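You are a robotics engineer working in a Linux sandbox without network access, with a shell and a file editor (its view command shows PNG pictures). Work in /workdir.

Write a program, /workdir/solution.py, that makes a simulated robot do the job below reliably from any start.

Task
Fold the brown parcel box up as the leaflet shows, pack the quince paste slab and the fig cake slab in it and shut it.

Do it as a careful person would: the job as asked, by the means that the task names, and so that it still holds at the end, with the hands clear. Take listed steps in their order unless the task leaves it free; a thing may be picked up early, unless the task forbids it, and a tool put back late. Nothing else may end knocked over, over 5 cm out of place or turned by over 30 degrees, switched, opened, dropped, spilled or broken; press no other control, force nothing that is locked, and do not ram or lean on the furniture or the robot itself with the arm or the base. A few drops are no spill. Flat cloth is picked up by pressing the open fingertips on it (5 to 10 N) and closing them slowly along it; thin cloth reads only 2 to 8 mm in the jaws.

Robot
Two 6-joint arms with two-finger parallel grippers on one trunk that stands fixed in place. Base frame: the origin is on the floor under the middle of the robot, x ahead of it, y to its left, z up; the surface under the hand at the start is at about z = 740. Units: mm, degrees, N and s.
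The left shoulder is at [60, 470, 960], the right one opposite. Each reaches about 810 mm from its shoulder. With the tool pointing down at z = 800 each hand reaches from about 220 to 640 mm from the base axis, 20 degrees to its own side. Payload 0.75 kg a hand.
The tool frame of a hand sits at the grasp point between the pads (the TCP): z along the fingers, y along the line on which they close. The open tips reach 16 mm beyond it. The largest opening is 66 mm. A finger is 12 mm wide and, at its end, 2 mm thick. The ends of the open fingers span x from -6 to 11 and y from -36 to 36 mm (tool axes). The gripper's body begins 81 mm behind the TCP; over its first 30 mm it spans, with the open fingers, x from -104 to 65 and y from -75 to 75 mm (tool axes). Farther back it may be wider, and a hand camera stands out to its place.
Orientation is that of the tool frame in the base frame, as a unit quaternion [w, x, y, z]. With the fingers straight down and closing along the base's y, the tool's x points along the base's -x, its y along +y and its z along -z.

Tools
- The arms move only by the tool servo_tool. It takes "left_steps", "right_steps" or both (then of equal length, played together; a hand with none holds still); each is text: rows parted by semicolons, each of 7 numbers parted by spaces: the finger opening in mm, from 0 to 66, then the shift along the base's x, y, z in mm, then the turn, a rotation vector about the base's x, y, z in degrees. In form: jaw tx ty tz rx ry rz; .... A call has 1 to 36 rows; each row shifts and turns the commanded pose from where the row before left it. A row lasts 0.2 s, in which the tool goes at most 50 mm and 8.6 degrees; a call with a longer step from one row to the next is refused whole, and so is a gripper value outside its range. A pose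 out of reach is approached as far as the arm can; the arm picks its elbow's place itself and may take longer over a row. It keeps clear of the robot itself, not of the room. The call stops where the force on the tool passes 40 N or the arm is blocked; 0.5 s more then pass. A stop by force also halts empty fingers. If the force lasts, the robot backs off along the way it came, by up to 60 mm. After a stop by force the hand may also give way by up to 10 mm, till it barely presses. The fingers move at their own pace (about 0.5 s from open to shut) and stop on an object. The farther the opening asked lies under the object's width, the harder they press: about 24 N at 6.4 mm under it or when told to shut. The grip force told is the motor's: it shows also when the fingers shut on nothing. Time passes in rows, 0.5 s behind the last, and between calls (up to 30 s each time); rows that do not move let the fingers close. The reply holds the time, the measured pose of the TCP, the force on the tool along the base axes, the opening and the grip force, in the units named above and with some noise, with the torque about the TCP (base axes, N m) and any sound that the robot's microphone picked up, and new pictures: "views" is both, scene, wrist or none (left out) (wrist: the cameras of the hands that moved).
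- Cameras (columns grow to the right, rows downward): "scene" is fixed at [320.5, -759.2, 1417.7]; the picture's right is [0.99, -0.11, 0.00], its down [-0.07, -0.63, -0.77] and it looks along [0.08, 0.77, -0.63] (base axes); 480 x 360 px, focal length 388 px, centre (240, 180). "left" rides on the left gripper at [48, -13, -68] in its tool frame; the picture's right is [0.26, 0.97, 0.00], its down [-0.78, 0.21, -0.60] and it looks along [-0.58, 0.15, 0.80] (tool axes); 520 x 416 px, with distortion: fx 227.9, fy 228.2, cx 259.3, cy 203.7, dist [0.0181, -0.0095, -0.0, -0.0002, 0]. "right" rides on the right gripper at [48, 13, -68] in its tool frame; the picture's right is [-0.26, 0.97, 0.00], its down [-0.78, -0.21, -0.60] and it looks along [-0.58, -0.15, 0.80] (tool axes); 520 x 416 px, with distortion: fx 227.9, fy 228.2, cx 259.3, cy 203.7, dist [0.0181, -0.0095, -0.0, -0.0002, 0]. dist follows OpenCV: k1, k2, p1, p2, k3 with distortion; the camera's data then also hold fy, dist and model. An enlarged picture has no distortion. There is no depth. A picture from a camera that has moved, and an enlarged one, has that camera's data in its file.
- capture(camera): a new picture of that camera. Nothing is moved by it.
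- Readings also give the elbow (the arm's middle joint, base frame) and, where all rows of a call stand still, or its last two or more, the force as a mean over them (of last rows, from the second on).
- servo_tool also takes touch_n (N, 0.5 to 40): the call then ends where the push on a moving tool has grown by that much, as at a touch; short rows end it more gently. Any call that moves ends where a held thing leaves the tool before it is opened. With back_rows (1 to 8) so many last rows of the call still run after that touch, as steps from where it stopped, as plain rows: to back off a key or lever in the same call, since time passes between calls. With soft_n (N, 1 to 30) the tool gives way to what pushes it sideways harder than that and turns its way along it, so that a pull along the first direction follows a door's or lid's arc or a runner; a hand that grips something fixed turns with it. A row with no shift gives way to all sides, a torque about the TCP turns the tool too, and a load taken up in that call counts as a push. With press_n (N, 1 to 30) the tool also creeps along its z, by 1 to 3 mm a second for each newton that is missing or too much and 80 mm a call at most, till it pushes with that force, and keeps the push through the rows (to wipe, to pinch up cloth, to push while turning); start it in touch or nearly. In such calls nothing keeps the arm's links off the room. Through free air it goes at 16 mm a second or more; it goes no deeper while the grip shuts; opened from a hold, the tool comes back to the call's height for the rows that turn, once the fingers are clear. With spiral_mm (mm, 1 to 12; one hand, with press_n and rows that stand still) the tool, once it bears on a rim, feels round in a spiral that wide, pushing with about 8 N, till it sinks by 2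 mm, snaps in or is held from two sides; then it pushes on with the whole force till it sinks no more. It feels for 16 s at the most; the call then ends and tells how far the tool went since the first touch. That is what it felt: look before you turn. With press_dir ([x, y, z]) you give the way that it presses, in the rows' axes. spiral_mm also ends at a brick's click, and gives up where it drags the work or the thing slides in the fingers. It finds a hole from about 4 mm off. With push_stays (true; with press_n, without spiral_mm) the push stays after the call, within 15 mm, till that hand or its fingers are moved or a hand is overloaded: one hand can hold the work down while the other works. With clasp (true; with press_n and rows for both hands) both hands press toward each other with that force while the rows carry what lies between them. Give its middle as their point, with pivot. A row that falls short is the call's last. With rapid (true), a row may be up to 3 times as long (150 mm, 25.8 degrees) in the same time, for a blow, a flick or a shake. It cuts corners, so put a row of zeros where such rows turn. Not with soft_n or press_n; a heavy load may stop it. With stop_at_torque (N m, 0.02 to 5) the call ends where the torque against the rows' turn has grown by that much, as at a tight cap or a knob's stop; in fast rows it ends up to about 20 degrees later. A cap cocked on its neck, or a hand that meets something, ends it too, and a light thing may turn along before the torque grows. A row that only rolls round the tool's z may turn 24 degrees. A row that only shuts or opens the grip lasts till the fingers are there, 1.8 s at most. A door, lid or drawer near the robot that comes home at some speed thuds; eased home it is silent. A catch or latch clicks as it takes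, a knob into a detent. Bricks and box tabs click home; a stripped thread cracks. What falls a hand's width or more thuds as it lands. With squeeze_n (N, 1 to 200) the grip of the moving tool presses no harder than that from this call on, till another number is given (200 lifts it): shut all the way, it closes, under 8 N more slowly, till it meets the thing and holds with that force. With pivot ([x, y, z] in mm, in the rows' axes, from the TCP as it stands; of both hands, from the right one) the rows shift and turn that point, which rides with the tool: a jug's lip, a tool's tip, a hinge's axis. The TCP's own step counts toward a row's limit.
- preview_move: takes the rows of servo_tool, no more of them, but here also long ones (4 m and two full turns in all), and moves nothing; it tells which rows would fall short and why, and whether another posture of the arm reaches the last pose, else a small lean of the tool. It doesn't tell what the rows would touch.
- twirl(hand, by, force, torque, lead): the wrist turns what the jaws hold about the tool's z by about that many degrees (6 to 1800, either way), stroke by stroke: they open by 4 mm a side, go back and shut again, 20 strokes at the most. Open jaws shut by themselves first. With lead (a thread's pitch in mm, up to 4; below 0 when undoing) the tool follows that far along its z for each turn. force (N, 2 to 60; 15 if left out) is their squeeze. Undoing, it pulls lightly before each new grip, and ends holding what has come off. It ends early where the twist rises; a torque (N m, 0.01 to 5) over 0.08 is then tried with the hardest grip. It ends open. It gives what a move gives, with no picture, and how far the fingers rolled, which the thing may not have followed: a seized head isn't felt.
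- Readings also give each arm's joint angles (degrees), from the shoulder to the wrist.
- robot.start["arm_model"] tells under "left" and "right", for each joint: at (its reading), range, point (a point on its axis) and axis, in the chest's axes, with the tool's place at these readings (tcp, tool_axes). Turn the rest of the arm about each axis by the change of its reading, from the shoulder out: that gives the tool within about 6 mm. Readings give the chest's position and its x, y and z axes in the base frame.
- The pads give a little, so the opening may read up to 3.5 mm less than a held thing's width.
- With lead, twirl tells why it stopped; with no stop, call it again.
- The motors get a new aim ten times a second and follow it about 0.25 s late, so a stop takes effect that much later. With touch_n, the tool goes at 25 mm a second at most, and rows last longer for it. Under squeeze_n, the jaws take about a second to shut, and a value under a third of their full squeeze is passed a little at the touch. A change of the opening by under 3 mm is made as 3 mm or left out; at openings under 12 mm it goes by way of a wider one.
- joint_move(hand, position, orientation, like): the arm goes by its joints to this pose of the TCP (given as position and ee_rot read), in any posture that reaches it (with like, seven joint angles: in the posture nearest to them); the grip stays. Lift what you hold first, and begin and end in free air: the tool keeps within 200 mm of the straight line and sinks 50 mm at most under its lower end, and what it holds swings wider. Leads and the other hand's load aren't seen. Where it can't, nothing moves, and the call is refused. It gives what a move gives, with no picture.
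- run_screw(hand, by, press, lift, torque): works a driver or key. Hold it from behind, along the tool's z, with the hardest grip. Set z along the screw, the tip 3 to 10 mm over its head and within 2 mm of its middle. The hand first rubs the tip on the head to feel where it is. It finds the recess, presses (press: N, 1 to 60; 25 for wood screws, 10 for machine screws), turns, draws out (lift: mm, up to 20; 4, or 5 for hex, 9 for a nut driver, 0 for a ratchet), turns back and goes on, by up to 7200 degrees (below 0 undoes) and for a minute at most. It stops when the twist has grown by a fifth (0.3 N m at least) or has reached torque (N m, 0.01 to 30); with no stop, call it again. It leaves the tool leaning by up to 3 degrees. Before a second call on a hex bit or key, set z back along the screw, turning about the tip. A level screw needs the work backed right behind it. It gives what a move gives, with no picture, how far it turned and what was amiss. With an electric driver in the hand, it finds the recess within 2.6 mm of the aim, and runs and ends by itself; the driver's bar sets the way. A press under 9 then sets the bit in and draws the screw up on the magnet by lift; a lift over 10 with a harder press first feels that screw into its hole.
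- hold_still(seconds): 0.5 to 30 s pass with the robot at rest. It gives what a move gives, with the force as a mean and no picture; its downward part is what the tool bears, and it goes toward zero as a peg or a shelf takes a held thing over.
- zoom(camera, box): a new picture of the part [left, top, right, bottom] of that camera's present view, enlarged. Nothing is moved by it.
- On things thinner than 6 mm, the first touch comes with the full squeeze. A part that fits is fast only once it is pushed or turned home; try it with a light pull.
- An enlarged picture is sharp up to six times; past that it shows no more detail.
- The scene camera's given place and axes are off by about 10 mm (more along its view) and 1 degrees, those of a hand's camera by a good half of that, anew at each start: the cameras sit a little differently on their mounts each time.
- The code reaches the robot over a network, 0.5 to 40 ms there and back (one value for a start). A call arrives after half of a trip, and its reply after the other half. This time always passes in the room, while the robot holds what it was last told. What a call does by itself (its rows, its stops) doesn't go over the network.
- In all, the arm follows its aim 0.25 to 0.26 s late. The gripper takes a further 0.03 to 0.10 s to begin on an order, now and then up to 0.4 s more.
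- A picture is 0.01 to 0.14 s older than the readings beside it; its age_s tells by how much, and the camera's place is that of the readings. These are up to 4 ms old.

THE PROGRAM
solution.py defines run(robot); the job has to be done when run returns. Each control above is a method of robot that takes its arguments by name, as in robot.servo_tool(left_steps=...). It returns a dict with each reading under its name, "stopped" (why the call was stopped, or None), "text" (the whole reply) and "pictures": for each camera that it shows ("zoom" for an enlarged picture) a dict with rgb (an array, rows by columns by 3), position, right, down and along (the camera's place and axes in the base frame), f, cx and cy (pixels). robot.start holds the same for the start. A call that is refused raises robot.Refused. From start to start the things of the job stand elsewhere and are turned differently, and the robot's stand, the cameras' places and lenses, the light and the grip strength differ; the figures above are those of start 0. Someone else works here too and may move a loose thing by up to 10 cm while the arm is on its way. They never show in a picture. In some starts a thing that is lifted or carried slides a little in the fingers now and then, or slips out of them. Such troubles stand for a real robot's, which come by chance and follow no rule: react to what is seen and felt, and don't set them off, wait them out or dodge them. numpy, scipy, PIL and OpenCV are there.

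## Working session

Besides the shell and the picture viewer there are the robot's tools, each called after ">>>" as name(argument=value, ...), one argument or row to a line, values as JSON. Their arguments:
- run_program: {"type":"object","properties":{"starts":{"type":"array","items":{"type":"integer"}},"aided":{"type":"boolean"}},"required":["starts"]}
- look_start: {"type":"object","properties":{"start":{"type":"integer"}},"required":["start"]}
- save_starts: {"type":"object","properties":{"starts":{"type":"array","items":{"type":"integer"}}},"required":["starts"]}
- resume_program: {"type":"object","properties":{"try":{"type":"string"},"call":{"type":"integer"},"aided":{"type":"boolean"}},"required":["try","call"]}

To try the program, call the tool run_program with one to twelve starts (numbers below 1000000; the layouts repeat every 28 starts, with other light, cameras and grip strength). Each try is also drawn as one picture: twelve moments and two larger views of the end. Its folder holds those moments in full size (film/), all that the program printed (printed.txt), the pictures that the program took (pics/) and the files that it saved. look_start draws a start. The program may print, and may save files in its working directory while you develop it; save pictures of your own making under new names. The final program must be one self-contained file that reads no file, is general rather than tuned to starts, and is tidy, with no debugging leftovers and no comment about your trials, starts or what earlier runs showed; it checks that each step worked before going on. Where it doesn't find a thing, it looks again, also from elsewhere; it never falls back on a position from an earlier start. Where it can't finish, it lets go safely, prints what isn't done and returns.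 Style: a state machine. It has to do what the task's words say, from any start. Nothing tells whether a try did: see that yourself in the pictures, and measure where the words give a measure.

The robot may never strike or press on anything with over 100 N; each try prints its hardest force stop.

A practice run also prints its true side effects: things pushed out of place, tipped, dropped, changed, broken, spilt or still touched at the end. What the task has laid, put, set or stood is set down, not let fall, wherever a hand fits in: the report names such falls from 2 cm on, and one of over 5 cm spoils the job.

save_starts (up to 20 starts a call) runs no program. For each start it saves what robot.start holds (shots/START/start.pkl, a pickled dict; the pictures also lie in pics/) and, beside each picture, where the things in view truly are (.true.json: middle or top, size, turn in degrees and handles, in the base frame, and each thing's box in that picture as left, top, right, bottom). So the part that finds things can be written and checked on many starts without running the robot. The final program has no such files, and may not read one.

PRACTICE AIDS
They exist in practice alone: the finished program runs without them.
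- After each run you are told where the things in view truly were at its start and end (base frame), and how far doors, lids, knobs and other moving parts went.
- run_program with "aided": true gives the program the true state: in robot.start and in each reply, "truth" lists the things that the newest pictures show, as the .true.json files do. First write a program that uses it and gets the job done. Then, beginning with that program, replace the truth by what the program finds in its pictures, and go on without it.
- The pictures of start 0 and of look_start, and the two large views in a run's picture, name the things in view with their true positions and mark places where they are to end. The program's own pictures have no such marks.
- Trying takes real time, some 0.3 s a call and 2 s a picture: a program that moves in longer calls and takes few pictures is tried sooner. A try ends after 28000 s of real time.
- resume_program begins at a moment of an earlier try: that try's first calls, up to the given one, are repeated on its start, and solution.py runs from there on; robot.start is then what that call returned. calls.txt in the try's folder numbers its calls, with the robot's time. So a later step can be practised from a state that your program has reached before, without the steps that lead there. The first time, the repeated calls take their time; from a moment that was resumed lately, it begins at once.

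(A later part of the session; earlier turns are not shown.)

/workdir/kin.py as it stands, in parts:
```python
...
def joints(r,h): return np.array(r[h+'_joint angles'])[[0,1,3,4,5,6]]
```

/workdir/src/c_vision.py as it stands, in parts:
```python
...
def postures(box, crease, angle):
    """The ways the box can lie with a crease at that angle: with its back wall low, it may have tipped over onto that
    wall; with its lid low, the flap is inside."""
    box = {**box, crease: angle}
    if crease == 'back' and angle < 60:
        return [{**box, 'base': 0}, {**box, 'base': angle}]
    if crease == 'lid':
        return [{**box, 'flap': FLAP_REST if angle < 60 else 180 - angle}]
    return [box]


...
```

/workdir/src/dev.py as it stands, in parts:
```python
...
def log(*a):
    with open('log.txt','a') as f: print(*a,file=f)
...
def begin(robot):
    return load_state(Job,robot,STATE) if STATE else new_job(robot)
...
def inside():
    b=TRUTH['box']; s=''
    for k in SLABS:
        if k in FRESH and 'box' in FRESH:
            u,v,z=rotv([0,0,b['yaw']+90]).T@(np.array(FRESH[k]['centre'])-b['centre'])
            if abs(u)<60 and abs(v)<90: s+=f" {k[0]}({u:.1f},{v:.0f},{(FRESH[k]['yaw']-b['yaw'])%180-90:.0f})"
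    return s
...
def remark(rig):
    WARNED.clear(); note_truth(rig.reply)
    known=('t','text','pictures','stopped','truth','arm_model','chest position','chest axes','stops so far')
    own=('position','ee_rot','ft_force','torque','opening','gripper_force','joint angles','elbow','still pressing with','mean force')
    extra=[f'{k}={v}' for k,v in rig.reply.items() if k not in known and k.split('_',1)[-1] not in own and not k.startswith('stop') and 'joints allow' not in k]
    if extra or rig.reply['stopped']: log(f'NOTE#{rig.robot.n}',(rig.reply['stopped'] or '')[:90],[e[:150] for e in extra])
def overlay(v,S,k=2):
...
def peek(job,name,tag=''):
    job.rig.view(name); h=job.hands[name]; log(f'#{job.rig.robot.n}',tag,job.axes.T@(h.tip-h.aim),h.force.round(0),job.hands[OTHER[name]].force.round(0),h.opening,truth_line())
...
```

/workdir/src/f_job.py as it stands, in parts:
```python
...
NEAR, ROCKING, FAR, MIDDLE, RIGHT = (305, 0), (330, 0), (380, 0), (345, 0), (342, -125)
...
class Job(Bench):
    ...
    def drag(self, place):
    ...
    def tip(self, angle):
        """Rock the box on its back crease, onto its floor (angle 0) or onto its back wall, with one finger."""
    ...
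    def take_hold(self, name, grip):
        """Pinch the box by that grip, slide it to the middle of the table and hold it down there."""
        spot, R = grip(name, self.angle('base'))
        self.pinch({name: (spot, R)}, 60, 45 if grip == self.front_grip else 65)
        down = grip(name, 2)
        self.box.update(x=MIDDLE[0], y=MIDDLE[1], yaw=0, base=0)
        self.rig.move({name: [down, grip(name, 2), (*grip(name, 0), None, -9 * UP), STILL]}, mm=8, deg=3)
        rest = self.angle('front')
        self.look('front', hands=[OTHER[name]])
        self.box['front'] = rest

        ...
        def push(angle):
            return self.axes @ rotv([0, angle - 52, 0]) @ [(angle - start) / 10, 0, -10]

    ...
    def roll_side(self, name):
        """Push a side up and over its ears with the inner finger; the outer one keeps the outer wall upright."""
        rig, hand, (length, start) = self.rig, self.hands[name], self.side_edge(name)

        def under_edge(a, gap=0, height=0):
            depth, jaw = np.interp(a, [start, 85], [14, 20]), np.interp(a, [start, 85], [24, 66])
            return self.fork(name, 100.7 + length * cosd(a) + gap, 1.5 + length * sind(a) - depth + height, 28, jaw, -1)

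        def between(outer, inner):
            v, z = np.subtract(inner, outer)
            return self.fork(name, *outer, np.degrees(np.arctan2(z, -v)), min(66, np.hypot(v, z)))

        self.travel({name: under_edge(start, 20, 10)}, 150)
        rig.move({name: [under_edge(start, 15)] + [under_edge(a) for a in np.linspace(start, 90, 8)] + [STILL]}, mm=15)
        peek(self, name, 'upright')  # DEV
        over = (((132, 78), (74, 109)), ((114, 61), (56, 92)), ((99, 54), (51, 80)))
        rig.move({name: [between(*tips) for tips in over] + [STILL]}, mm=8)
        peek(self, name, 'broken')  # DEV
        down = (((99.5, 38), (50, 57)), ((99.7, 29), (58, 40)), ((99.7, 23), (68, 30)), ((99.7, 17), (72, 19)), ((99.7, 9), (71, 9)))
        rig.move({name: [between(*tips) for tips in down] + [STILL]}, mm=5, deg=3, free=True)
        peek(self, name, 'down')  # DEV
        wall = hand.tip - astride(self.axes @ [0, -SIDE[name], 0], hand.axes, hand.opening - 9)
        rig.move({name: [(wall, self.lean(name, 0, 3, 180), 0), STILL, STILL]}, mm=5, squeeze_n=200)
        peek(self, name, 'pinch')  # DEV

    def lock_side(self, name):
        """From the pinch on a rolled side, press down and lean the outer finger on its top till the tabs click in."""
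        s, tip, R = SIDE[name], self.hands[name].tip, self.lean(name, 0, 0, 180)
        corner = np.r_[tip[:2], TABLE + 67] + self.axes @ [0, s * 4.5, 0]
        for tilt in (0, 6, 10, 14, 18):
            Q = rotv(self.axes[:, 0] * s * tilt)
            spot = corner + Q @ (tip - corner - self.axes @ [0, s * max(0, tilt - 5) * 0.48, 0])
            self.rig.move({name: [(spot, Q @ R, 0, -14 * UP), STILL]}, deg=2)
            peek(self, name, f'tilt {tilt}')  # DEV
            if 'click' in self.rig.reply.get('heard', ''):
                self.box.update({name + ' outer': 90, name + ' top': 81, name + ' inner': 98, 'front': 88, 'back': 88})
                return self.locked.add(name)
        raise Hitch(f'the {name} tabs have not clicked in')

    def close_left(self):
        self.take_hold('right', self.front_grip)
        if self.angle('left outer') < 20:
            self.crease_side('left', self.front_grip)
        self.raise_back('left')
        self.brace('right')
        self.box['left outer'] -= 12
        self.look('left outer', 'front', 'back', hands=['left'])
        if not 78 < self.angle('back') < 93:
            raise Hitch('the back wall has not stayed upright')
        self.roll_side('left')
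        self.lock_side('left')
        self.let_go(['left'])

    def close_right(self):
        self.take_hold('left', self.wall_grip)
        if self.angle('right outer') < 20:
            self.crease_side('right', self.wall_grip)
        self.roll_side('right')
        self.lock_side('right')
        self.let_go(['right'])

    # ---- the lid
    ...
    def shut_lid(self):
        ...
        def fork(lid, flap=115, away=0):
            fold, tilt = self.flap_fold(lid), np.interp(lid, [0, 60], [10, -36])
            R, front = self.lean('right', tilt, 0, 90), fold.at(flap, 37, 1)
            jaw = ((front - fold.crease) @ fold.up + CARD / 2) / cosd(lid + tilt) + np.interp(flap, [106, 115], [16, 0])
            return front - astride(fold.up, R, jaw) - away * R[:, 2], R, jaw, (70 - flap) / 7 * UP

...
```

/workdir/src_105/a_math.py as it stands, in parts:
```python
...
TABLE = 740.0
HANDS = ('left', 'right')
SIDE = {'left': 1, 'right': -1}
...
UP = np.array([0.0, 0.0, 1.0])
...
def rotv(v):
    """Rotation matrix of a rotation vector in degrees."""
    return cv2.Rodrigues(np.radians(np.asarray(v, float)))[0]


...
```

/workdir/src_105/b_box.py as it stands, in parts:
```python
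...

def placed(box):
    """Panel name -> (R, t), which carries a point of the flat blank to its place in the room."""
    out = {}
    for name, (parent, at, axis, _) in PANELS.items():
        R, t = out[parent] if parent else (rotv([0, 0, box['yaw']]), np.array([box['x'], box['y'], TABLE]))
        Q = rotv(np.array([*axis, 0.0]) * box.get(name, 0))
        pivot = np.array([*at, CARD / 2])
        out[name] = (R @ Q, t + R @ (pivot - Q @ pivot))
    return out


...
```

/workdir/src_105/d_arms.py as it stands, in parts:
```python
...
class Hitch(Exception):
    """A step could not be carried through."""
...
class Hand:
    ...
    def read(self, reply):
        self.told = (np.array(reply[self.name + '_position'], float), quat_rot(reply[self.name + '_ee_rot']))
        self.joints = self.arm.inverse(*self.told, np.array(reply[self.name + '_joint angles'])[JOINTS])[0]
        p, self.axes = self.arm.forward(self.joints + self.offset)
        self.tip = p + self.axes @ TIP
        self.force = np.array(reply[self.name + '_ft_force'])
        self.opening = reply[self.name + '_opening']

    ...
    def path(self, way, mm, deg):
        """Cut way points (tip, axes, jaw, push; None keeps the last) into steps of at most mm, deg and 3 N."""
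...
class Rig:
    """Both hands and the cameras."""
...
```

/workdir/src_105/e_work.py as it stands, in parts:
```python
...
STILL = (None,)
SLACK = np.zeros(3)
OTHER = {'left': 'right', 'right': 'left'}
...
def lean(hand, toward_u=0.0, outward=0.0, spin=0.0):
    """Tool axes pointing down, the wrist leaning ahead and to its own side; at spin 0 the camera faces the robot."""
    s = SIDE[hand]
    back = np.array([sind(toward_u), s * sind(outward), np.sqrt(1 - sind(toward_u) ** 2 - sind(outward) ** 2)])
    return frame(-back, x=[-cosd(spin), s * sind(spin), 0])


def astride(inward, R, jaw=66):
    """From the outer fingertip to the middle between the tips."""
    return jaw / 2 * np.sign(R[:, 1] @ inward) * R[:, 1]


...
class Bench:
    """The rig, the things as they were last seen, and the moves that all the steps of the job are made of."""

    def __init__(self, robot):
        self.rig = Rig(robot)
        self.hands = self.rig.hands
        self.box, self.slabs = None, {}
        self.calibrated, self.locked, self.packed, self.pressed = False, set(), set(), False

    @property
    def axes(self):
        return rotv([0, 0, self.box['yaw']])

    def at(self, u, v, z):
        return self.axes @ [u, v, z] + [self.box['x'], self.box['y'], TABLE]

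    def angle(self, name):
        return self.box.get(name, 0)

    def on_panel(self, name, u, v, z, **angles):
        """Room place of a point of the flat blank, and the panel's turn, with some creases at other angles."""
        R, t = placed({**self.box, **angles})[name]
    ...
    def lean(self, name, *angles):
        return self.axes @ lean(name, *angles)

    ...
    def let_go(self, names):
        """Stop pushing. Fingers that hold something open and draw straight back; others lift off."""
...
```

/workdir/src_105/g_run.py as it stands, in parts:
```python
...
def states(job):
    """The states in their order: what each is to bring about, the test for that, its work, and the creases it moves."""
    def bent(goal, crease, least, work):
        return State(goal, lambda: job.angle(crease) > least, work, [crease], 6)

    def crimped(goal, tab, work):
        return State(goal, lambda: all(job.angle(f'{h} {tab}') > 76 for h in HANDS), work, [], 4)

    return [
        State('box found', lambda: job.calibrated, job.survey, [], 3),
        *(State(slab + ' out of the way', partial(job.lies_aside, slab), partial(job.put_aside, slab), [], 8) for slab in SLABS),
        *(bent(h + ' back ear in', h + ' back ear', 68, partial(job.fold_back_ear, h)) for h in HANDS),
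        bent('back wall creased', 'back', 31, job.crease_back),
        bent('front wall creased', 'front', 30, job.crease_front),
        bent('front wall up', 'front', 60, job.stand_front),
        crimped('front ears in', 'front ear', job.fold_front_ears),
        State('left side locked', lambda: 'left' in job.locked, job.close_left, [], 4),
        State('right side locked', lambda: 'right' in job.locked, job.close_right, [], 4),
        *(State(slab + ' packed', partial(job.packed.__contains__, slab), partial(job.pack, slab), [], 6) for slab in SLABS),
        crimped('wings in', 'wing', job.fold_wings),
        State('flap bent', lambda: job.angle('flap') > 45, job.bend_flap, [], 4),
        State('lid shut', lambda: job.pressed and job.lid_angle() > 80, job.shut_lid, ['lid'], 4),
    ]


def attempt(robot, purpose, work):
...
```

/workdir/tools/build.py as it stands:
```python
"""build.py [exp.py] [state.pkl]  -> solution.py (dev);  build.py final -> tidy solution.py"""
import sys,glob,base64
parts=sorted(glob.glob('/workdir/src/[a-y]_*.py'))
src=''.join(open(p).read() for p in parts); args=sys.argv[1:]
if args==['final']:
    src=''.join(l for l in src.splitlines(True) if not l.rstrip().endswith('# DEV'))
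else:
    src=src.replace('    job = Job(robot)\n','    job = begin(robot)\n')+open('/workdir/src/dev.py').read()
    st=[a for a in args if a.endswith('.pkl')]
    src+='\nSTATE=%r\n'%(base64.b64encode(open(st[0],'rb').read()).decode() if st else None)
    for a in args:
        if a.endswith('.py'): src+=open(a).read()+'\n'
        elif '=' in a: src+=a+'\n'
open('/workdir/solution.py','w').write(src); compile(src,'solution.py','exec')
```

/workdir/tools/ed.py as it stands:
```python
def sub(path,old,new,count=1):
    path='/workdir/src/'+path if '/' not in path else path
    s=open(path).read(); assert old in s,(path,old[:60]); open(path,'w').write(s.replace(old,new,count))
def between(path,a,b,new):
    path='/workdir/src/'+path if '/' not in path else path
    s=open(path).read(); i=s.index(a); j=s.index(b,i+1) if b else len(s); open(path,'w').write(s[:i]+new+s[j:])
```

```bash
cd /workdir && python3 - <<'E'
exec(open('tools/ed.py').read())
sub('dev.py',"""    if extra or rig.reply['stopped']""","""    for n,h in rig.hands.items():
        if np.linalg.norm(h.force)>31: log(f'HIGH#{rig.robot.n}',n,h.force.round(0),h.push.round(0),h.tip.round(0),sys._getframe(2).f_code.co_name,sys._getframe(3).f_code.co_name)
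    if extra or rig.reply['stopped']""")
between('f_job.py',"""        peek(self, name, 'upright')  # DEV""","    def close_left",'''        peek(self, name, 'upright')  # DEV
        self.box.update(side_at(name, SPRUNG))
        over = (((132, 78), (74, 109)), ((114, 61), (56, 92)), ((99, 54), (51, 80)))
        rig.move({name: [between(*tips) for tips in over] + [STILL]}, mm=8)
        peek(self, name, 'broken')  # DEV
        down = (((99.5, 38), (50, 57)), ((99.7, 29), (58, 40)), ((99.7, 23), (68, 30)), ((99.7, 17), (72, 19)), ((99.7, 9), (71, 9)))
        rig.move({name: [between(*tips) for tips in down] + [STILL]}, mm=5, deg=3, free=True)
        peek(self, name, 'down')  # DEV

    def lock_side(self, name):
        """Pinch a rolled side, press down and lean the outer finger on its top till the tabs click in."""
        s, hand, R = SIDE[name], self.hands[name], self.lean(name, 0, 0, 180)
        loose = hand.aim, hand.R, hand.jaw, SLACK
        wall = hand.tip - astride(self.axes @ [0, -s, 0], hand.axes, hand.opening - 9)

        def leaning(tip, tilt, force=14):
            corner, Q = np.r_[tip[:2], TABLE + 67] + self.axes @ [0, s * 4.5, 0], rotv(self.axes[:, 0] * s * tilt)
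            return corner + Q @ (tip - corner - self.axes @ [0, s * max(0, tilt - 5) * 0.48, 0]), Q @ R, 0, -force * UP

        def moves():
            for _ in range(3):
                yield [(wall, self.lean(name, 0, 3, 180), 0), STILL]
                yield from [[leaning(hand.tip, *load)] for load in ((0,), (6,), (10,), (14,), (14, 3), (18,), (18, 3))]
                yield [loose]

        for way in moves():
            self.rig.move({name: way + [STILL]}, mm=5, deg=2, squeeze_n=200)
            peek(self, name, 'lock')  # DEV
            if 'click' in self.rig.reply.get('heard', ''):
                self.box.update(side_at(name, LOCKED))
                break
        self.let_go([name])

''')
sub('f_job.py',"""        self.lock_side('left')
        self.let_go(['left'])
""","""        self.lock_side('left')
""")
sub('f_job.py',"""        self.lock_side('right')
        self.let_go(['right'])
""","""        self.lock_side('right')
""")
sub('f_job.py',"""hold it down there.\"\"\"
""","""hold it down there.\"\"\"
        if self.angle(OTHER[name] + ' top') > 20:
            raise Hitch('the side has sprung open and is too bent to be rolled again')
""")
sub('b_box.py',"""

def placed(box):""","""LOCKED, SPRUNG = (90, 81, 98), (43, 48, 55)  # the three creases of a rolled side, with its tabs in and with them out


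def side_at(side, angles):
    return {f'{side} {panel}': angle for panel, angle in zip(('outer', 'top', 'inner'), angles)}


def placed(box):""")
sub('c_vision.py',"""    wall; with its lid low, the flap is inside.\"\"\"""","""    wall; with its lid low, the flap is inside; a side that stands upright by itself is locked.\"\"\"""")
sub('c_vision.py',"""    return [box]
""","""    if crease.endswith('outer') and angle > 80:
        return [{**box, **side_at(crease.split()[0], LOCKED)}]
    return [box]
""")
sub('e_work.py',"self.calibrated, self.locked, self.packed, self.pressed = False, set(), set(), False","self.calibrated, self.packed, self.pressed = False, set(), False")
sub('e_work.py',"""    def at(self, u, v, z):""","""    @property
    def locked(self):
        return [side for side in HANDS if self.angle(side + ' inner') > 80]

    def at(self, u, v, z):""")
sub('g_run.py',"job.close_left, [], 4","job.close_left, ['left outer'], 4")
sub('g_run.py',"job.close_right, [], 4","job.close_right, ['right outer'], 4")
sub('f_job.py',"R, jaw, (70 - flap) / 7 * UP","R, jaw, (70 - flap) / np.interp(lid, [5, 30], [13, 7]) * UP")
E
grep -n "def lock_side" -B12 src/f_job.py | head -20; sed -n 1,20p src/a_math.py
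cat > exp_drag.py <<'E'
_move=Rig.move
def run(robot):
    job=begin(robot)
    def move(self,ways,mm=30,deg=6,free=False,**o):
        if free: return _move(self,ways,mm,deg,free,**o)
        paths={n:self.hands[n].path(w,mm,deg) for n,w in ways.items()}; c=max(map(len,paths.values()))
        for p in paths.values(): p+=[p[-1]]*(c-len(p))
        for i in range(0,c,4):
            _move(self,{n:p[i:i+4] for n,p in paths.items()},mm+1,deg+1)
            log(i,*[f'{h.force.round(0)} e{h.tip-h.aim} q{h.joints.round(0)}' for h in self.hands.values()])
    Rig.move=move
    attempt(robot,'x',lambda: job.drag(NEAR))
E
python3 tools/build.py runs/107_start41/state_33_left_back_ear_in.pkl exp_drag.py
```

```text
365-
366-        self.travel({name: under_edge(start, 20, 10)}, 150)
367-        rig.move({name: [under_edge(start, 15)] + [under_edge(a) for a in np.linspace(start, 90, 8)] + [STILL]}, mm=15)
368-        peek(self, name, 'upright')  # DEV
369-        self.box.update(side_at(name, SPRUNG))
370-        over = (((132, 78), (74, 109)), ((114, 61), (56, 92)), ((99, 54), (51, 80)))
371-        rig.move({name: [between(*tips) for tips in over] + [STILL]}, mm=8)
372-        peek(self, name, 'broken')  # DEV
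373-        down = (((99.5, 38), (50, 57)), ((99.7, 29), (58, 40)), ((99.7, 23), (68, 30)), ((99.7, 17), (72, 19)), ((99.7, 9), (71, 9)))
374-        rig.move({name: [between(*tips) for tips in down] + [STILL]}, mm=5, deg=3, free=True)
375-        peek(self, name, 'down')  # DEV
376-
377:    def lock_side(self, name):
import re
from collections import Counter, namedtuple
from functools import partial

import cv2
import numpy as np
from scipy.spatial.transform import Rotation

TABLE = 740.0
HANDS = ('left', 'right')
SIDE = {'left': 1, 'right': -1}
TIP = np.array([3.5, 0.0, 16.5])  # middle of the fingertips' ends, from the TCP, in tool axes
UP = np.array([0.0, 0.0, 1.0])


def unit(v):
    v = np.asarray(v, float)
    return v / np.linalg.norm(v)
```

>>> resume_program(
  try="107_start41",
  call=33,
  aided=true,
)

```text
start 41: the program ran to its end; ended at 65 s after 9 calls; force stops 1, the hardest at 40 N; side effects: sweet box right side is still touched; sweet box left side is still touched; picture: runs/108_start41/film.png
truly, at the start (base frame, mm): brown parcel box middle [275.0, -82.0, 741.0], turned -109.0 degrees; quince paste slab middle [425.0, 229.0, 750.0], turned 79.0 degrees; brown parcel box inside top [279.0, -84.0, 743.0], turned -109.0 degrees; fig cake slab middle [348.0, -394.0, 750.0], turned -91.0 degrees; brown parcel box right lid wing middle [406.0, -245.0, 741.0], turned to 0.0 degrees (shut 90.0, open 0.0); brown parcel box right back ear middle [319.0, -224.0, 741.0], turned to 0.0 degrees (shut 90.0, open 0.0); brown parcel box left outer wall middle [317.0, 41.0, 741.0], turned to -0.0 degrees (shut 90.0, open 0.0); brown parcel box left wall top middle [329.0, 75.0, 741.0], turned to 0.0 degrees (shut 90.0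, open 0.0); brown parcel box left front ear middle [231.0, 59.0, 741.0], turned to -0.0 degrees (shut 90.0, open 0.0); brown parcel box left inner wall middle [340.0, 109.0, 741.0], turned to 0.0 degrees (shut 90.0, open 0.0); brown parcel box left back ear middle [397.0, 3.0, 741.0], turned to 0.0 degrees (shut 90.0, open 0.0); brown parcel box right inner wall middle [210.0, -274.0, 741.0], turned to 0.0 degrees (shut 90.0, open 0.0); brown parcel box right wall top middle [221.0, -240.0, 741.0], turned to 0.0 degrees (shut 90.0, open 0.0); brown parcel box front wall middle [191.0, -54.0, 741.0], turned to 0.0 degrees (shut 90.0, open 0.0); brown parcel box right outer wall middle [233.0, -206.0, 741.0], turned to -0.0 degrees (shut 90.0, open 0.0); brown parcel box back wall middle [359.0, -111.0, 741.0], turned to -0.0 degrees (shut 90.0, open 0.0)
truly, at the end (base frame, mm): brown parcel box middle [295.0, -22.0, 741.0], turned -97.0 degrees; quince paste slab middle [417.0, 404.0, 750.0], turned 29.0 degrees; brown parcel box inside top [299.0, -22.0, 743.0], turned -97.0 degrees; fig cake slab middle [348.0, -394.0, 750.0], turned -91.0 degrees; brown parcel box right outer wall middle [279.0, -152.0, 741.0], turned to -0.0 degrees (shut 90.0, open 0.0); brown parcel box left wall top middle [316.0, 144.0, 741.0], turned to 0.1 degrees (shut 90.0, open 0.0); brown parcel box left outer wall middle [311.0, 108.0, 741.0], turned to -0.0 degrees (shut 90.0, open 0.0); brown parcel box right wall top middle [275.0, -188.0, 742.0], turned to 0.3 degrees (shut 90.0, open 0.0); brown parcel box left inner wall middle [320.0, 179.0, 742.0], turned to -0.0 degrees (shut 90.0, open 0.0); brown parcel box left front ear middle [223.0, 108.0, 742.0], turned to 0.0 degrees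 (shut 90.0, open 0.0); brown parcel box right back ear middle [368.0, -152.0, 742.0], turned to 0.0 degrees (shut 90.0, open 0.0); brown parcel box right inner wall middle [271.0, -223.0, 742.0], turned to 0.0 degrees (shut 90.0, open 0.0); brown parcel box right front ear middle [194.0, -131.0, 742.0], turned to 0.0 degrees (shut 90.0, open 0.0); brown parcel box left back ear middle [397.0, 87.0, 742.0], turned to 0.0 degrees (shut 90.0, open 0.0); brown parcel box back wall middle [384.0, -33.0, 742.0], turned to 0.0 degrees (shut 90.0, open 0.0); brown parcel box front wall middle [207.0, -11.0, 742.0], turned to 0.0 degrees (shut 90.0, open 0.0)
truly, parts that move: brown parcel box right lid wing turns from 90 (shut) to 0 (open) degrees: 0 at the start, 0 to 0 on the way, 0 at the end; brown parcel box right back ear turns from 90 (shut) to 0 (open) degrees: 0 at the start, 0 to 0 on the way, 0 at the end; brown parcel box left outer wall turns from 90 (shut) to 0 (open) degrees: -0 at the start, -0 to -0 on the way, -0 at the end; brown parcel box left wall top turns from 90 (shut) to 0 (open) degrees: 0 at the start, 0 to 0.1 on the way, 0.1 at the end; brown parcel box left front ear turns from 90 (shut) to 0 (open) degrees: -0 at the start, -0 to -0 on the way, 0 at the end; brown parcel box left inner wall turns from 90 (shut) to 0 (open) degrees: 0 at the start, 0 to 0 on the way, -0 at the end; brown parcel box left back ear turns from 90 (shut) to 0 (open) degrees: 0 at the start, 0 to 0 on the way, 0 at the end; brown parcel box right inner wall turns from 90 (shut) to 0 (open) degrees: 0 at the start, 0 to 0 on the way, 0 at the end
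x: stopped in row 4 (right hand): the force on the tool passed its limit at 40 N (the readings are from after the stop); the commanded pose is now the measured one
```

```bash
cd /workdir && cat runs/108_start41/log.txt | tr -s ' '; python3 tools/summ.py 107 47 'front wall up' | cut -c1-200; grep -E '^(12[0-9]|13[0-9]|14[0-9]) ' runs/107_start47/calls.txt | tr '\n' ';' | cut -c1-900
```

```text
0 [-5. 10. 8.] e[-2.2 1.1 -1. ] q[59. 44. 82. 4. 52. 24.] [-1. 0. 12.] e[-0.3 -2.6 -0.3] q[ 53. 21. 128. 3. 31. 57.]
4 [ 2. -2. 17.] e[-1.9 1. -1.1] q[59. 44. 82. 3. 52. 24.] [ 1. -1. 30.] e[-0.1 -2.8 -0.3] q[ 53. 21. 128. 3. 30. 56.]
8 [ 5. -10. 8.] e[-3.6 4.1 -0.8] q[58. 41. 89. 4. 49. 27.] [-10. -13. 26.] e[-4.2 -6. -0.3] q[ 53. 23. 125. 3. 33. 53.]
 MOVED box [278 -72 741] [284 -54 741] -103.0 0
12 [ 5. -11. 6.] e[-2.7 4. -0.9] q[57. 38. 95. 3. 45. 31.] [-10. -12. 24.] e[-2.5 -3.7 -0.3] q[ 52. 25. 120. 4. 35. 49.]
HIGH#39 right [-10. -12. 27.] [ 3. 3. -13.] [ 280. -162. 743.] move drag
16 [ 5. -10. 5.] e[-4.1 4.3 -0.7] q[ 56. 35. 101. 3. 43. 35.] [-10. -12. 27.] e[-3.5 -3. -0.2] q[ 52. 27. 116. 4. 37. 46.]
20 [ 5. -9. 3.] e[-3.6 4.8 -0.7] q[ 55. 32. 106. 2. 40. 38.] [-10. -12. 26.] e[-3.6 -2.5 -0.2] q[ 52. 29. 112. 5. 39. 43.]
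NOTE#41 stopped in row 4 (right hand): the force on the tool passed its limit at 40 N (the reading []
HITCH stopped in row 4 (right hand): the force on the tool passed its limit at 40 N (the readings are from after the stop); the commanded pose is now the measured one
== #150 t=248 front wall up 1
NOTE#156 stopped in row 13 (right hand): the force on the tool passed its limit at 40 N (the readin []
HITCH stopped in row 13 (right hand): the force on the tool passed its limit at 40 N (the readings are from after the stop); the commanded pose is now the measured one
   MOVED box [379 1 741] [403 0 753] -95.0 12
  look#161 613 x=402.5/403.0 y=1.3/0.0 yaw=-5.1/-5.0 base=12.8 front=75.7/77.6 back=37.9/34.8 lfe:-6 rfe:-6
120 200.7 s servo_tool;121 200.7 s capture;122 200.8 s capture;123 204.8 s servo_tool;124 204.9 s capture;125 208.2 s servo_tool;126 210.2 s servo_tool;127 212.8 s servo_tool;128 212.8 s capture;129 212.9 s capture;130 212.9 s zoom;131 217.0 s servo_tool;132 220.9 s servo_tool;133 224.5 s servo_tool;134 224.6 s capture;135 224.6 s capture;136 224.7 s zoom;137 228.8 s servo_tool;138 230.1 s servo_tool;139 231.5 s servo_tool;140 232.8 s servo_tool;141 232.8 s capture;142 237.3 s servo_tool;143 237.3 s capture;144 242.5 s servo_tool;145 242.6 s capture;146 243.9 s servo_tool;147 248.1 s servo_tool;148 248.2 s capture;149 248.2 s capture;
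```

```bash
cd /workdir && python3 - <<'E'
exec(open('tools/ed.py').read())
sub('f_job.py',"self.box.update(side_at(name, LOCKED))","self.box.update(side_at(name, LOCKED), front=88, back=88)")
E
cat > exp_deaf.py <<'E'
_take=Rig.take
def take(self,reply):
    if 'heard' in reply: log('   (heard',reply.pop('heard'),')')
    _take(self,reply)
Rig.take=take
E
python3 tools/build.py runs/107_start41/state_174_left_side_locked.pkl exp_deaf.py MAXTRY=2
```

```text
(no output)
```

>>> resume_program(
  try="107_start41",
  call=174,
  aided=true,
)

```text
start 41: the program ran to its end; ended at 751 s after 311 calls; force stops 1, the hardest at 41 N; side effects: none; picture: runs/109_start41/film.png
truly, at the start (base frame, mm): brown parcel box middle [275.0, -82.0, 741.0], turned -109.0 degrees; quince paste slab middle [425.0, 229.0, 750.0], turned 79.0 degrees; brown parcel box inside top [279.0, -84.0, 743.0], turned -109.0 degrees; fig cake slab middle [348.0, -394.0, 750.0], turned -91.0 degrees; brown parcel box right lid wing middle [406.0, -245.0, 741.0], turned to 0.0 degrees (shut 90.0, open 0.0); brown parcel box right back ear middle [319.0, -224.0, 741.0], turned to 0.0 degrees (shut 90.0, open 0.0); brown parcel box left outer wall middle [317.0, 41.0, 741.0], turned to -0.0 degrees (shut 90.0, open 0.0); brown parcel box left wall top middle [329.0, 75.0, 741.0], turned to 0.0 degrees (shut 90.0, open 0.0); brown parcel box left front ear middle [231.0, 59.0, 741.0], turned to -0.0 degrees (shut 90.0, open 0.0); brown parcel box left inner wall middle [340.0, 109.0, 741.0], turned to 0.0 degrees (shut 90.0, open 0.0); brown parcel box left back ear middle [397.0, 3.0, 741.0], turned to 0.0 degrees (shut 90.0, open 0.0); brown parcel box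 right inner wall middle [210.0, -274.0, 741.0], turned to 0.0 degrees (shut 90.0, open 0.0); brown parcel box right wall top middle [221.0, -240.0, 741.0], turned to 0.0 degrees (shut 90.0, open 0.0); brown parcel box front wall middle [191.0, -54.0, 741.0], turned to 0.0 degrees (shut 90.0, open 0.0); brown parcel box right outer wall middle [233.0, -206.0, 741.0], turned to -0.0 degrees (shut 90.0, open 0.0); brown parcel box back wall middle [359.0, -111.0, 741.0], turned to -0.0 degrees (shut 90.0, open 0.0)
truly, at the end (base frame, mm): brown parcel box left wall top middle [331.0, -30.0, 806.0], turned to 93.8 degrees (shut 90.0, open 0.0); brown parcel box right wall top middle [333.0, -221.0, 807.0], turned to 87.5 degrees (shut 90.0, open 0.0); brown parcel box left outer wall middle [331.0, -27.0, 774.0], turned to 89.6 degrees (shut 90.0, open 0.0); brown parcel box right outer wall middle [333.0, -224.0, 774.0], turned to 89.6 degrees (shut 90.0, open 0.0); brown parcel box left lid wing middle [332.0, -42.0, 780.0], turned to 98.8 degrees (shut 90.0, open 0.0); brown parcel box left inner wall middle [331.0, -34.0, 774.0], turned to 85.5 degrees (shut 90.0, open 0.0); brown parcel box right lid wing middle [334.0, -211.0, 780.0], turned to 93.5 degrees (shut 90.0, open 0.0); brown parcel box right inner wall middle [333.0, -217.0, 775.0], turned to 91.9 degrees (shut 90.0, open 0.0); brown parcel box lid middle [332.0, -126.0, 804.0], turned to 91.2 degrees (shut 90.0, open 0.0); brown parcel box front wall middle [275.0, -126.0, 774.0], turned to 89.2 degrees (shut 90.0, open 0.0); brown parcel box tuck flap middle [278.0, -126.0, 773.0], turned to 88.4 degrees (shut 90.0, open 0.0); brown parcel box back wall middle [388.0, -125.0, 774.0], turned to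 91.2 degrees (shut 90.0, open 0.0)
truly, parts that move: brown parcel box right lid wing turns from 90 (shut) to 0 (open) degrees: 0 at the start, -0.6 to 172 on the way, 93.5 at the end; brown parcel box right back ear turns from 90 (shut) to 0 (open) degrees: 0 at the start, 0 to 172 on the way, 89.5 at the end; brown parcel box left outer wall turns from 90 (shut) to 0 (open) degrees: -0 at the start, -0 to 90.4 on the way, 89.6 at the end; brown parcel box left wall top turns from 90 (shut) to 0 (open) degrees: 0 at the start, 0 to 98.3 on the way, 93.8 at the end; brown parcel box left front ear turns from 90 (shut) to 0 (open) degrees: -0 at the start, -18.2 to 172 on the way, 89.5 at the end; brown parcel box left inner wall turns from 90 (shut) to 0 (open) degrees: 0 at the start, 0 to 110 on the way, 85.5 at the end; brown parcel box left back ear turns from 90 (shut) to 0 (open) degrees: 0 at the start, 0 to 172 on the way, 89.5 at the end; brown parcel box right inner wall turns from 90 (shut) to 0 (open) degrees: 0 at the start, 0 to 109.6 on the way, 91.9 at the end
The box is folded, packed and shut.
```

```bash
cd /workdir && awk '/upright/{f=1} f' runs/109_start41/log.txt | tr -s ' ' | grep -vE 'MOVED|slab|pinched|twisted|pushed|crimped' | cut -c1-170
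```

```text
#227 upright [ 2.7 -0.1 -4. ] [-4. 5. 2.] [-4. -2. 26.] 64.5 T[334,-3,741 y0 t0] front=89 lfe=101 li=4 lo=87 lt=4 rbe=95 rfe=96
#229 broken [ 1.5 2. -4.2] [-3. 6. 4.] [-4. -2. 25.] 54.2 T[334,-3,741 y0 t0] li=12 lo=90 lt=71
#231 down [0. 0. 0.] [-5. 5. 8.] [-3. -1. 25.] 28.8 T[334,-4,741 y0 t0] lfe=92 li=62 lt=98
#233 lock [ 0.7 -0.9 0.3] [ 5. -11. -2.] [-4. -2. 26.] 8.4 T[335,-5,741 y0 t0] lfe=90 li=110 lt=70
#235 lock [-0.1 0.6 -0.6] [-3. 4. 24.] [-3. 1. 23.] 8.4 T[335,-5,741 y0 t0] li=106 lt=75
 (heard click, click )
#237 lock [-0.3 -4.5 -0.8] [-4. -2. 20.] [-3. -1. 26.] 8.8 T[335,-5,741 y0 t0] li=100 lt=80
#239 lock [-0.5 -5.5 -1.1] [-3. 2. 17.] [-3. -1. 24.] 10.7 T[335,-5,741 y0 t0] 
#241 lock [-0.2 -5.5 -1.5] [-3. 2. 19.] [-4. -1. 24.] 14.9 T[335,-5,741 y0 t0] li=98 lt=82
#243 lock [-0.1 -5.4 -1.4] [ 0. -2. 9.] [-4. -2. 25.] 15.3 T[335,-5,742 y0 t0] 
#245 lock [-0.4 -5.6 -2.2] [-0. 1. 17.] [-4. 1. 26.] 19.1 T[335,-5,741 y0 t0] 
#247 lock [-0.5 -5.5 -2.1] [-3. 0. 9.] [-5. -2. 24.] 19.5 T[335,-5,742 y0 t0] 
#249 lock [ 0.8 6. -7.4] [ 5. -7. -3.] [-3. -0. 27.] 28.6 T[335,-5,741 y0 t0] li=96
#251 lock [-0.5 -2. -5.2] [ 8. -18. -0.] [-5. 0. 26.] 8.4 T[334,-6,743 y0 t1] rbe=99 rfe=100
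#253 lock [-0.3 0.4 -2.3] [-3. 1. 21.] [-2. 1. 23.] 8.4 T[334,-6,741 y1 t0] 
#255 lock [-0.5 -5. -2. ] [-1. -3. 16.] [-4. -0. 26.] 9.0 T[334,-6,741 y1 t0] 
#257 lock [-0.5 -6.2 -1.4] [-5. 2. 15.] [-3. -2. 23.] 11.3 T[334,-6,741 y1 t0] 
#259 lock [-0.4 -7. -0.6] [-3. 3. 18.] [-4. -1. 23.] 15.1 T[334,-6,741 y1 t0] 
#261 lock [-0.5 -6.9 -0.4] [ 1. -4. 10.] [-4. -0. 27.] 15.5 T[334,-6,742 y1 t0] 
#263 lock [-0.3 -7.3 0.5] [-3. 2. 19.] [-1. -1. 23.] 18.9 T[334,-6,741 y1 t0] 
#265 lock [-0.4 -7.1 0.8] [ 1. -7. 11.] [-4. -0. 26.] 19.5 T[334,-6,742 y1 t0] 
#267 lock [ 0.1 6.9 -7.5] [ 6. -8. -3.] [-4. -1. 26.] 28.6 T[334,-6,741 y1 t0] 
#269 lock [-1. -2.2 -4.9] [ 8. -18. -6.] [-5. -0. 27.] 8.4 T[333,-6,743 y1 t1] 
#271 lock [-0.4 0.4 -3.1] [-2. 1. 19.] [-2. 0. 22.] 8.4 T[333,-6,741 y1 t0] lt=85
#273 lock [-0.4 -5. -2.2] [ 0. -5. 15.] [-4. 1. 25.] 8.8 T[333,-6,741 y1 t0] 
#275 lock [-0.5 -6.3 -1.7] [-1. 1. 16.] [-4. -1. 23.] 11.1 T[333,-6,741 y1 t0] 
#277 lock [-0.3 -7. -1. ] [-4. 2. 18.] [-4. -0. 23.] 15.1 T[333,-6,741 y1 t0] 
#279 lock [-0.2 -6.6 -0.4] [-2. 1. 10.] [-4. -1. 28.] 15.8 T[333,-6,742 y1 t0] 
#281 lock [ 0.1 -7.3 0.1] [-2. 0. 16.] [-3. -0. 26.] 18.9 T[334,-6,741 y1 t0] 
#283 lock [-0.2 -7.2 1. ] [-3. 2. 11.] [-2. -2. 28.] 19.3 T[334,-6,742 y1 t0] 
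#285 lock [ 0.3 7. -7.6] [ 4. -7. -2.] [-3. -0. 28.] 29.4 T[334,-6,741 y1 t0] 
 look#291 634 x=339.0/333.0 y=-3.5/-6.0 yaw=1.4/1.0 front=95.2/89.7~2 lt=81.0/84.1~2 lfe=92.6/89.8~2 rfe=91.5/92.0~2 rbe=89.5/90.6~2 
== #291 t=457 right side locked 1
 look#300 531 x=343.1/337.0 y=-4.6/-8.0 yaw=-0.4/-1.0 lt=81.0/84.7~2 lfe=92.5/89.9~2 
#305 under [ 0.2 0.1 -0.9] [-4. -3. 3.] [ 6. -6. -4.] 65.7 T[338,-2,756 y-1 t9] front=90 lfe=90 lt=84 ro=-2
#308 peak [ 1.7 1.1 -5.4] [-5. -6. 1.] [-1. 7. 14.] 28.8 T[339,-5,741 y-1 t0] ri=6 ro=85 rt=7
 look#312 437 x=344.6/339.0 y=-2.3/-5.0 yaw=-0.7/-1.0 lt=81.0/84.3~2 lfe=92.4/90.0~2 ro=40.8 
#315 upright [ 0.5 -0.2 -1.7] [-5. -5. 1.] [-0. 2. 12.] 63.4 T[339,-5,741 y-1 t0] lfe=90 lt=84 ri=4 ro=87 rt=5
#317 broken [ 2.2 -1.9 -2. ] [-4. -7. 5.] [ 0. 2. 14.] 54.6 T[339,-5,741 y-1 t0] ri=12 ro=90 rt=68
#319 down [0. 0. 0.] [-5. -5. 6.] [ 1. 3. 11.] 28.6 T[339,-4,741 y-1 t0] ri=62 rt=98
#321 lock [ 0.3 0.4 -0.3] [ 6. 10. 1.] [ 1. 2. 13.] 8.4 T[339,-4,741 y-1 t0] rfe=90 ri=110 rt=70
#323 lock [ 0.2 -0.4 0. ] [-5. -7. 24.] [ 2. 3. 10.] 8.4 T[339,-4,741 y-1 t0] ri=105 rt=75
 (heard click, click )
#325 lock [ 0.1 4.2 -0.4] [-2. -1. 21.] [ 1. 2. 13.] 8.8 T[339,-4,741 y-1 t0] ri=100 rt=80
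#327 lock [ 0.1 5.1 -0.6] [-5. -6. 19.] [-1. 3. 13.] 10.9 T[339,-4,741 y-1 t0] 
#329 lock [-0. 5.1 -1. ] [-4. -4. 21.] [ 0. 2. 12.] 14.7 T[339,-4,741 y-1 t0] 
#331 lock [-0.2 5. -1.2] [-5. -6. 10.] [-1. 4. 13.] 15.3 T[339,-4,741 y-1 t0] ri=98 rt=83
#333 lock [-0.1 5.3 -1.2] [-4. -6. 19.] [ 2. 4. 10.] 18.9 T[339,-4,741 y-1 t0] 
#335 lock [-0.2 5.2 -1.5] [-2. -2. 11.] [-1. 3. 12.] 19.3 T[339,-4,742 y-1 t0] 
#337 lock [ -1.5 -5.9 -10.2] [ 4. 6. -3.] [-1. 3. 13.] 29.4 T[339,-4,741 y-1 t0] 
#339 lock [-4.1 -0.4 -9.8] [ 5. 12. 0.] [-1. 3. 9.] 8.4 T[337,-5,742 y-1 t0] 
#341 lock [ 0.3 -0.3 0.1] [-8. -9. 28.] [0. 3. 8.] 8.4 T[337,-5,741 y-1 t0] 
#343 lock [0.1 5.4 0.5] [-3. -2. 23.] [-1. 4. 10.] 8.8 T[337,-5,741 y-1 t0] 
#345 lock [0.3 7. 0.9] [-7. -8. 22.] [-3. 3. 10.] 11.1 T[337,-5,741 y-1 t0] li=96
#347 lock [0.4 7.2 1.8] [-6. -9. 24.] [-2. 5. 9.] 15.5 T[337,-5,741 y-1 t0] 
#349 lock [0.3 7.1 1.6] [-5. -6. 16.] [-2. 4. 10.] 15.5 T[337,-5,741 y-1 t0] 
#351 lock [0.3 8.4 2.7] [-4. -4. 22.] [-1. 4. 11.] 18.9 T[337,-5,741 y-1 t0] 
#353 lock [0.2 8.3 2.7] [-3. -3. 16.] [-2. 4. 10.] 19.3 T[337,-5,741 y-1 t0] 
#355 lock [ -1.4 -5.1 -10.3] [ 5. 8. -3.] [-4. 5. 11.] 29.4 T[337,-5,741 y-1 t0] ri=95
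#357 lock [-4.5 -0.4 -9.6] [ 5. 13. 0.] [-1. 1. 8.] 8.4 T[335,-5,742 y-2 t0] 
#359 lock [ 0.2 -0.5 -0.2] [-5. -8. 26.] [-0. 1. 6.] 8.4 T[335,-5,741 y-2 t0] rt=86
#361 lock [0.4 5.1 0.2] [-4. -4. 22.] [-1. 2. 7.] 8.8 T[335,-5,741 y-2 t0] 
#363 lock [0.4 6.7 0.5] [-7. -6. 21.] [-3. 4. 8.] 11.1 T[335,-5,741 y-2 t0] 
#365 lock [0.5 7.3 1.3] [-4. -6. 21.] [-3. 2. 10.] 15.1 T[335,-5,741 y-2 t0] 
#367 lock [0.4 7.2 1.3] [-3. -4. 16.] [-2. 3. 8.] 15.3 T[335,-5,741 y-2 t0] 
#369 lock [0.2 8. 2.6] [-5. -7. 23.] [-1. 2. 7.] 19.1 T[335,-5,741 y-2 t0] 
#371 lock [0.4 7.9 2.7] [-3. -2. 13.] [-3. 4. 10.] 19.7 T[335,-5,742 y-2 t0] 
#373 lock [ -0.9 -3.9 -10.3] [ 5. 7. -2.] [-4. 4. 10.] 28.6 T[335,-5,741 y-1 t0] 
 look#379 665 x=340.8/335.0 y=-2.2/-5.0 yaw=-0.6/-1.0 lt=81.0/84.1~2 rt=81.0/85.3~2 ri=98.0/94.0~2 
#385 gripped [ 2.4 -0. 0.2] [-6. 1. 2.] [5. 6. 1.] 49.8 T[335,-5,741 y-1 t0] ri=94 ro=90 rt=85
 in hand [-2.2 -0.1 0. ] 179.0123291015625
#393 down [ 0. 1.5 -0.9] [-2. 6. 2.] [ 6. 6. -1.] 49.8 T[336,-5,741 y-2 t0] lfe=90 li=95 lt=84 q(9.8,34,0)
 look#399 660 x=341.1/336.0 y=-2.2/-5.0 yaw=-0.9/-2.0 lt=81.1/84.1~2 li=98.0/95.2~2 rt=81.0/85.3~2 ri=98.0/94.0~2 q(9.8,34,0)
#405 gripped [ 0.6 1.6 -1.5] [-4. -2. 2.] [ 5. -6. 1.] 43.9 T[336,-5,741 y-2 t0] lfe=90 li=95 lt=84 rt=85 q(9.8,34,0)
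 in hand [ 3. -1.3 0. ] 178.9202117919922
#413 down [1. 2.1 4.6] [1. 3. 7.] [ 6. -7. 1.] 44.1 T[340,-5,741 y0 t0] rfe=90 ri=94 q(10.0,34,0) f(4.0,-34,-2)
 look#419 691 x=345.3/340.0 y=-3.2/-6.0 yaw=0.6/0.0 lt=81.1/84.1~2 li=98.0/95.2~2 rt=81.0/85.3~2 ri=98.0/94.0~2 q(10.0,34,0) f(4.0,-34,-2)
== #419 t=626 wings in 1
 look#447 630 x=345.0/339.0 y=-4.5/-7.0 yaw=-0.0/-1.0 lt=81.1/84.1~2 li=98.0/95.2~2 lfe=92.5/89.9~2 lw=92.7/99.0~2 rt=81.0/85.3~2 ri=98.0/94.0~2 rw=91.9/93.6~2 q(9.4,35,1
== #447 t=678 flap bent 1
 look#454 644 x=341.2/334.0 y=-123.8/-126.0 yaw=0.8/0.0 lt=81.1/93.4~2 li=98.0/85.9~2 lw=92.8/99.0~2 rt=81.0/87.5~2 ri=98.0/91.9~2 q(9.0,36,1) f(4.0,-32,-2)
#464 level T[334,-126,741 y0 t0] flap=76 ri=92 q(9.0,36,0) f(3.0,-32,-2) l:e[ 0.6 1. -1.3]F[ 1. -1. 21.] r:e[-2.2 1.5 8.2]F[0. 2. 5.]
#466 round T[334,-126,741 y0 t0] flap=115 lid=2 q(9.0,36,0) f(3.0,-32,-2) l:e[ 0.7 1.1 -1.4]F[ 1. -1. 21.] r:e[ 1.7 0.3 19.6]F[-4. -4. 7.]
 look#472 556 x=340.8/334.0 y=-121.9/-124.0 yaw=0.7/0.0 flap=62.0/61.0~2 lt=81.1/93.8~2 li=98.0/85.5~2 lfe=92.5~2 lw=92.8/99.1~2 rt=81.0/87.5~2 ri=98.0/91.9~2 q(9.0,35,0)
== #472 t=729 lid shut 1
#476 fork T[334,-124,741 y0 t0] flap=113 li=86 lt=94 lw=99 lid=5 ri=92 rt=88 q(9.0,35,0) f(3.0,-33,-2) l:e[-0.1 -0. 0. ]F[ 6. -10. 2.] r:e[-3.1 -0.2 -0.6]F[8. 8. 4.]
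#478 60 T[335,-125,741 y0 t0] flap=106 lid=64 rfe=90 q(9.0,35,1) f(3.0,-33,-2) l:e[-0.2 -0.1 0. ]F[ 6. -9. 2.] r:e[-4.8 -4.3 -3. ]F[-0. 2. 5.]
#480 pressed T[332,-125,741 y1 t0] flap=88 lid=91 q(9.6,35,0) f(3.4,-33,-3) l:e[-0.2 -0.1 0. ]F[ 7. -9. 2.] r:e[-3. -7.4 -2.8]F[2. 0. 8.]
 look#485 716 x=338.8/332.0 y=-123.1/-126.0 yaw=1.4/1.0 lid=87.2/91.2~3 lt=81.2/93.8~2 li=98.0/85.5~2 lw=92.8/98.8~2 rt=80.5/87.5~2 ri=98.0/91.9~2 rfe=92.2/89.5~2 q(9.6,3
```

```bash
cd /workdir && ls -d runs/10[3-7]_* | wc -l; grep -H 'HITCH' runs/09[5-9]_*/log.txt runs/10[0-7]_*/log.txt | sed -E 's/\(the readings.*//; s/runs\///; s/\/log.txt:HITCH//' | cut -c1-130; grep -h 'in hand' runs/10[3-7]_*/log.txt | tr -d '[]' | awk '{d=sqrt($3*$3+$4*$4); if(d>3.2) print}'; python3 tools/summ.py 105 37 'slab' | cut -c1-150 | head -40
```

```text
44
095_start0 the fig cake slab is not to be seen
095_start0 the fig cake slab is not to be seen
095_start0 the fig cake slab is not to be seen
095_start0 the fig cake slab is not in the fingers
095_start0 the fig cake slab is not in the fingers
095_start1 the quince paste slab is not where it was
095_start1 the quince paste slab is not where it was
095_start1 the quince paste slab is not where it was
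095_start1 the quince paste slab is not where it was
095_start1 the quince paste slab is not where it was
095_start1 the quince paste slab is not where it was
095_start1 the quince paste slab is not where it was
095_start1 the quince paste slab is not where it was
096_start1 the box does not slide into place
096_start1 the box does not slide into place
096_start1 the box does not slide into place
096_start2 the fingers have missed the card
096_start3 the box does not slide into place
096_start3 the box does not slide into place
096_start4 the fingers have missed the card
096_start5 stopped in row 6 (right hand): the force on the tool passed its limit at 44 N 
096_start6 the box does not slide into place
096_start6 the left side has not come up
096_start6 stopped in row 5 (right hand): the force on the tool passed its limit at 40 N 
098_start10 the fingers have missed the card
098_start3 the fig cake slab is not where it was
098_start3 stopped in row 11 (right hand): the force on the tool passed its limit at 40 N 
098_start5 stopped in row 10 (right hand): the force on the tool passed its limit at 41 N 
098_start7 stopped in row 36 (right hand): the force on the tool passed its limit at 40 N 
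098_start9 the quince paste slab is not in the fingers
098_start9 stopped in row 13 (right hand): the force on the tool passed its limit at 43 N 
103_start11 stopped in row 14 (right hand): the force on the tool passed its limit at 41 N 
103_start13 stopped in row 30 (right hand): the force on the tool passed its limit at 40 N 
103_start13 the box has not stayed on its back wall
103_start13 the box has not stayed on its back wall
103_start14 the quince paste slab is not to be seen
104_start13 stopped in row 31 (right hand): the force on the tool passed its limit at 40 N 
104_start20 the right arm cannot reach [357.  24. 866.]
104_start20 the right arm cannot reach [356. -41. 990.]
104_start20 the right arm cannot reach [356. -41. 990.]
104_start20 the right arm cannot reach [356. -41. 990.]
104_start26 the fingers have missed the card
104_start26 the right arm cannot reach [349.  44. 990.]
104_start26 the right arm cannot reach [349.  44. 990.]
104_start26 the right arm cannot reach [349.  44. 990.]
105_start29 stopped in row 1 (right hand): the force on the tool passed its limit at 41 N 
105_start29 stopped in row 18 (right hand): the force on the tool passed its limit at 43 N 
105_start37 the fig cake slab is not in the fingers
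105_start38 the fig cake slab is not where it was
107_start41 stopped in row 29 (right hand): the force on the tool passed its limit at 41 N 
107_start41 the left tabs have not clicked in
107_start41 stopped in row 4 (left hand): the force on the tool passed its limit at 40 N 
107_start41 stopped in row 4 (left hand): the force on the tool passed its limit at 40 N 
107_start47 stopped in row 13 (right hand): the force on the tool passed its limit at 40 N 
107_start50 the quince paste slab is not where it was
   in hand -3.4 -0.3  0.  0.7818669080734253
== #16 t=27 quince paste slab out of the way 1
   slab {'quince paste slab': array([509.9, 289.7, 91.5])} [500.0, 290.0, 750.0] 91.0
#22 gripped [3 -2.3 1.3] [-3 1 4] [-1 0 -2] 50.0 T[317,-82,741 y31 t0]
   MOVED qui [502 291 761] [413 409 773] 30.0 2
#27 down [1.7 -0.7 -0.1] [-5 2 6] [-0 -0 -2] 50.0 T[317,-82,741 y31 t0]
   lies [422.2 410.1 30.6] set() [414.0, 411.0, 750.0]
  look#33 531 x=328.8/317.0 y=-83.3/-82.0 yaw=31.4/31.0
== #33 t=51 fig cake slab out of the way 1
   MOVED fig [474 -324 750] [515 -355 750] 59.0 0
   slab {'fig cake slab': array([525.9, -355.2, 59.3])} [515.0, -355.0, 750.0] 59.0
   slab {'fig cake slab': array([526.5, -356.3, 59.4])} [515.0, -355.0, 750.0] 59.0
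#41 gripped [1.6 -0.1 0.3] [-8 -2 3] [-4 6 -3] 43.8 T[317,-82,741 y31 t0]
   MOVED fig [514 -356 763] [449 -387 750] 114.0 0
NOTE#43 stopped in row 12 (right hand): the held thing left the tool; the commanded pose is now th []
HITCH the fig cake slab is not in the fingers
  look#50 508 x=328.7/317.0 y=-83.4/-82.0 yaw=31.4/31.0
== #293 t=501 quince paste slab packed 1
   slab {'quince paste slab': array([422.6, 410.3, 30.5])} [414.0, 411.0, 750.0] 30.0
#299 gripped [-0.8 -0.2 -1.4] [1 0 4] [6 5 1] 49.8 T[336,-1,741 y0 t0] rfe=90
   MOVED qui [412 410 765] [333 235 771] 0.0 1
   in hand [0.7 -0.2 0 ] 0.42686742544174194
   MOVED qui [333 235 771] [339 31 829] 0.0 1
   MOVED qui [339 31 829] [338 35 770] 0.0 0
#307 down [-0.5 3.1 -1.8] [-1 0 8] [5 6 1] 50.0 T[338,-1,741 y0 t0] lfe=90
   lies [356.7 35.8 179.9] {'quince paste slab'} [346.0, 37.0, 753.0]
  look#313 758 x=346.2/335.0 y=1.7/3.0 yaw=-1.2/-1.0 lfe=92.7/89.5~2 rfe=92.9/89.5~2
== #313 t=532 fig cake slab packed 1
   slab {'fig cake slab': array([460.7, -388.4, 114.7])} [449.0, -387.0, 750.0] 114.0
#319 gripped [1.4 0.2 -0.2] [2 1 3] [5 -5 1] 44.0 T[335,3,741 y-1 t0] lfe=90
   MOVED fig [450 -387 750] [448 -387 765] 114.0 1
   MOVED fig [448 -387 765] [324 -229 771] 179.0 1
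   in hand [-0.3 -0.4 0 ] 179.00025939941406
   MOVED fig [324 -229 771] [335 -35 824] 179.0 0
   MOVED fig [335 -35 824] [334 -36 766] 179.0 1
#327 down [1.2 -0 1.7] [-2 -4 4] [5 -5 1] 44.0 T[341,2,741 y1 t0] rfe=90
   lies [357.2 -33.8 178.9] {'fig cake slab', 'quince paste slab'} [346.0, -34.0, 753.0]
  look#333 765 x=351.9/341.0 y=0.7/2.0 yaw=0.8/1.0 lfe=92.8/89.5~2 rfe=92.9/89.5~2
```

```bash
cd /workdir && python3 tools/build.py MAXTRY=3 && cp -r src src_110
```

```text
(no output)
```

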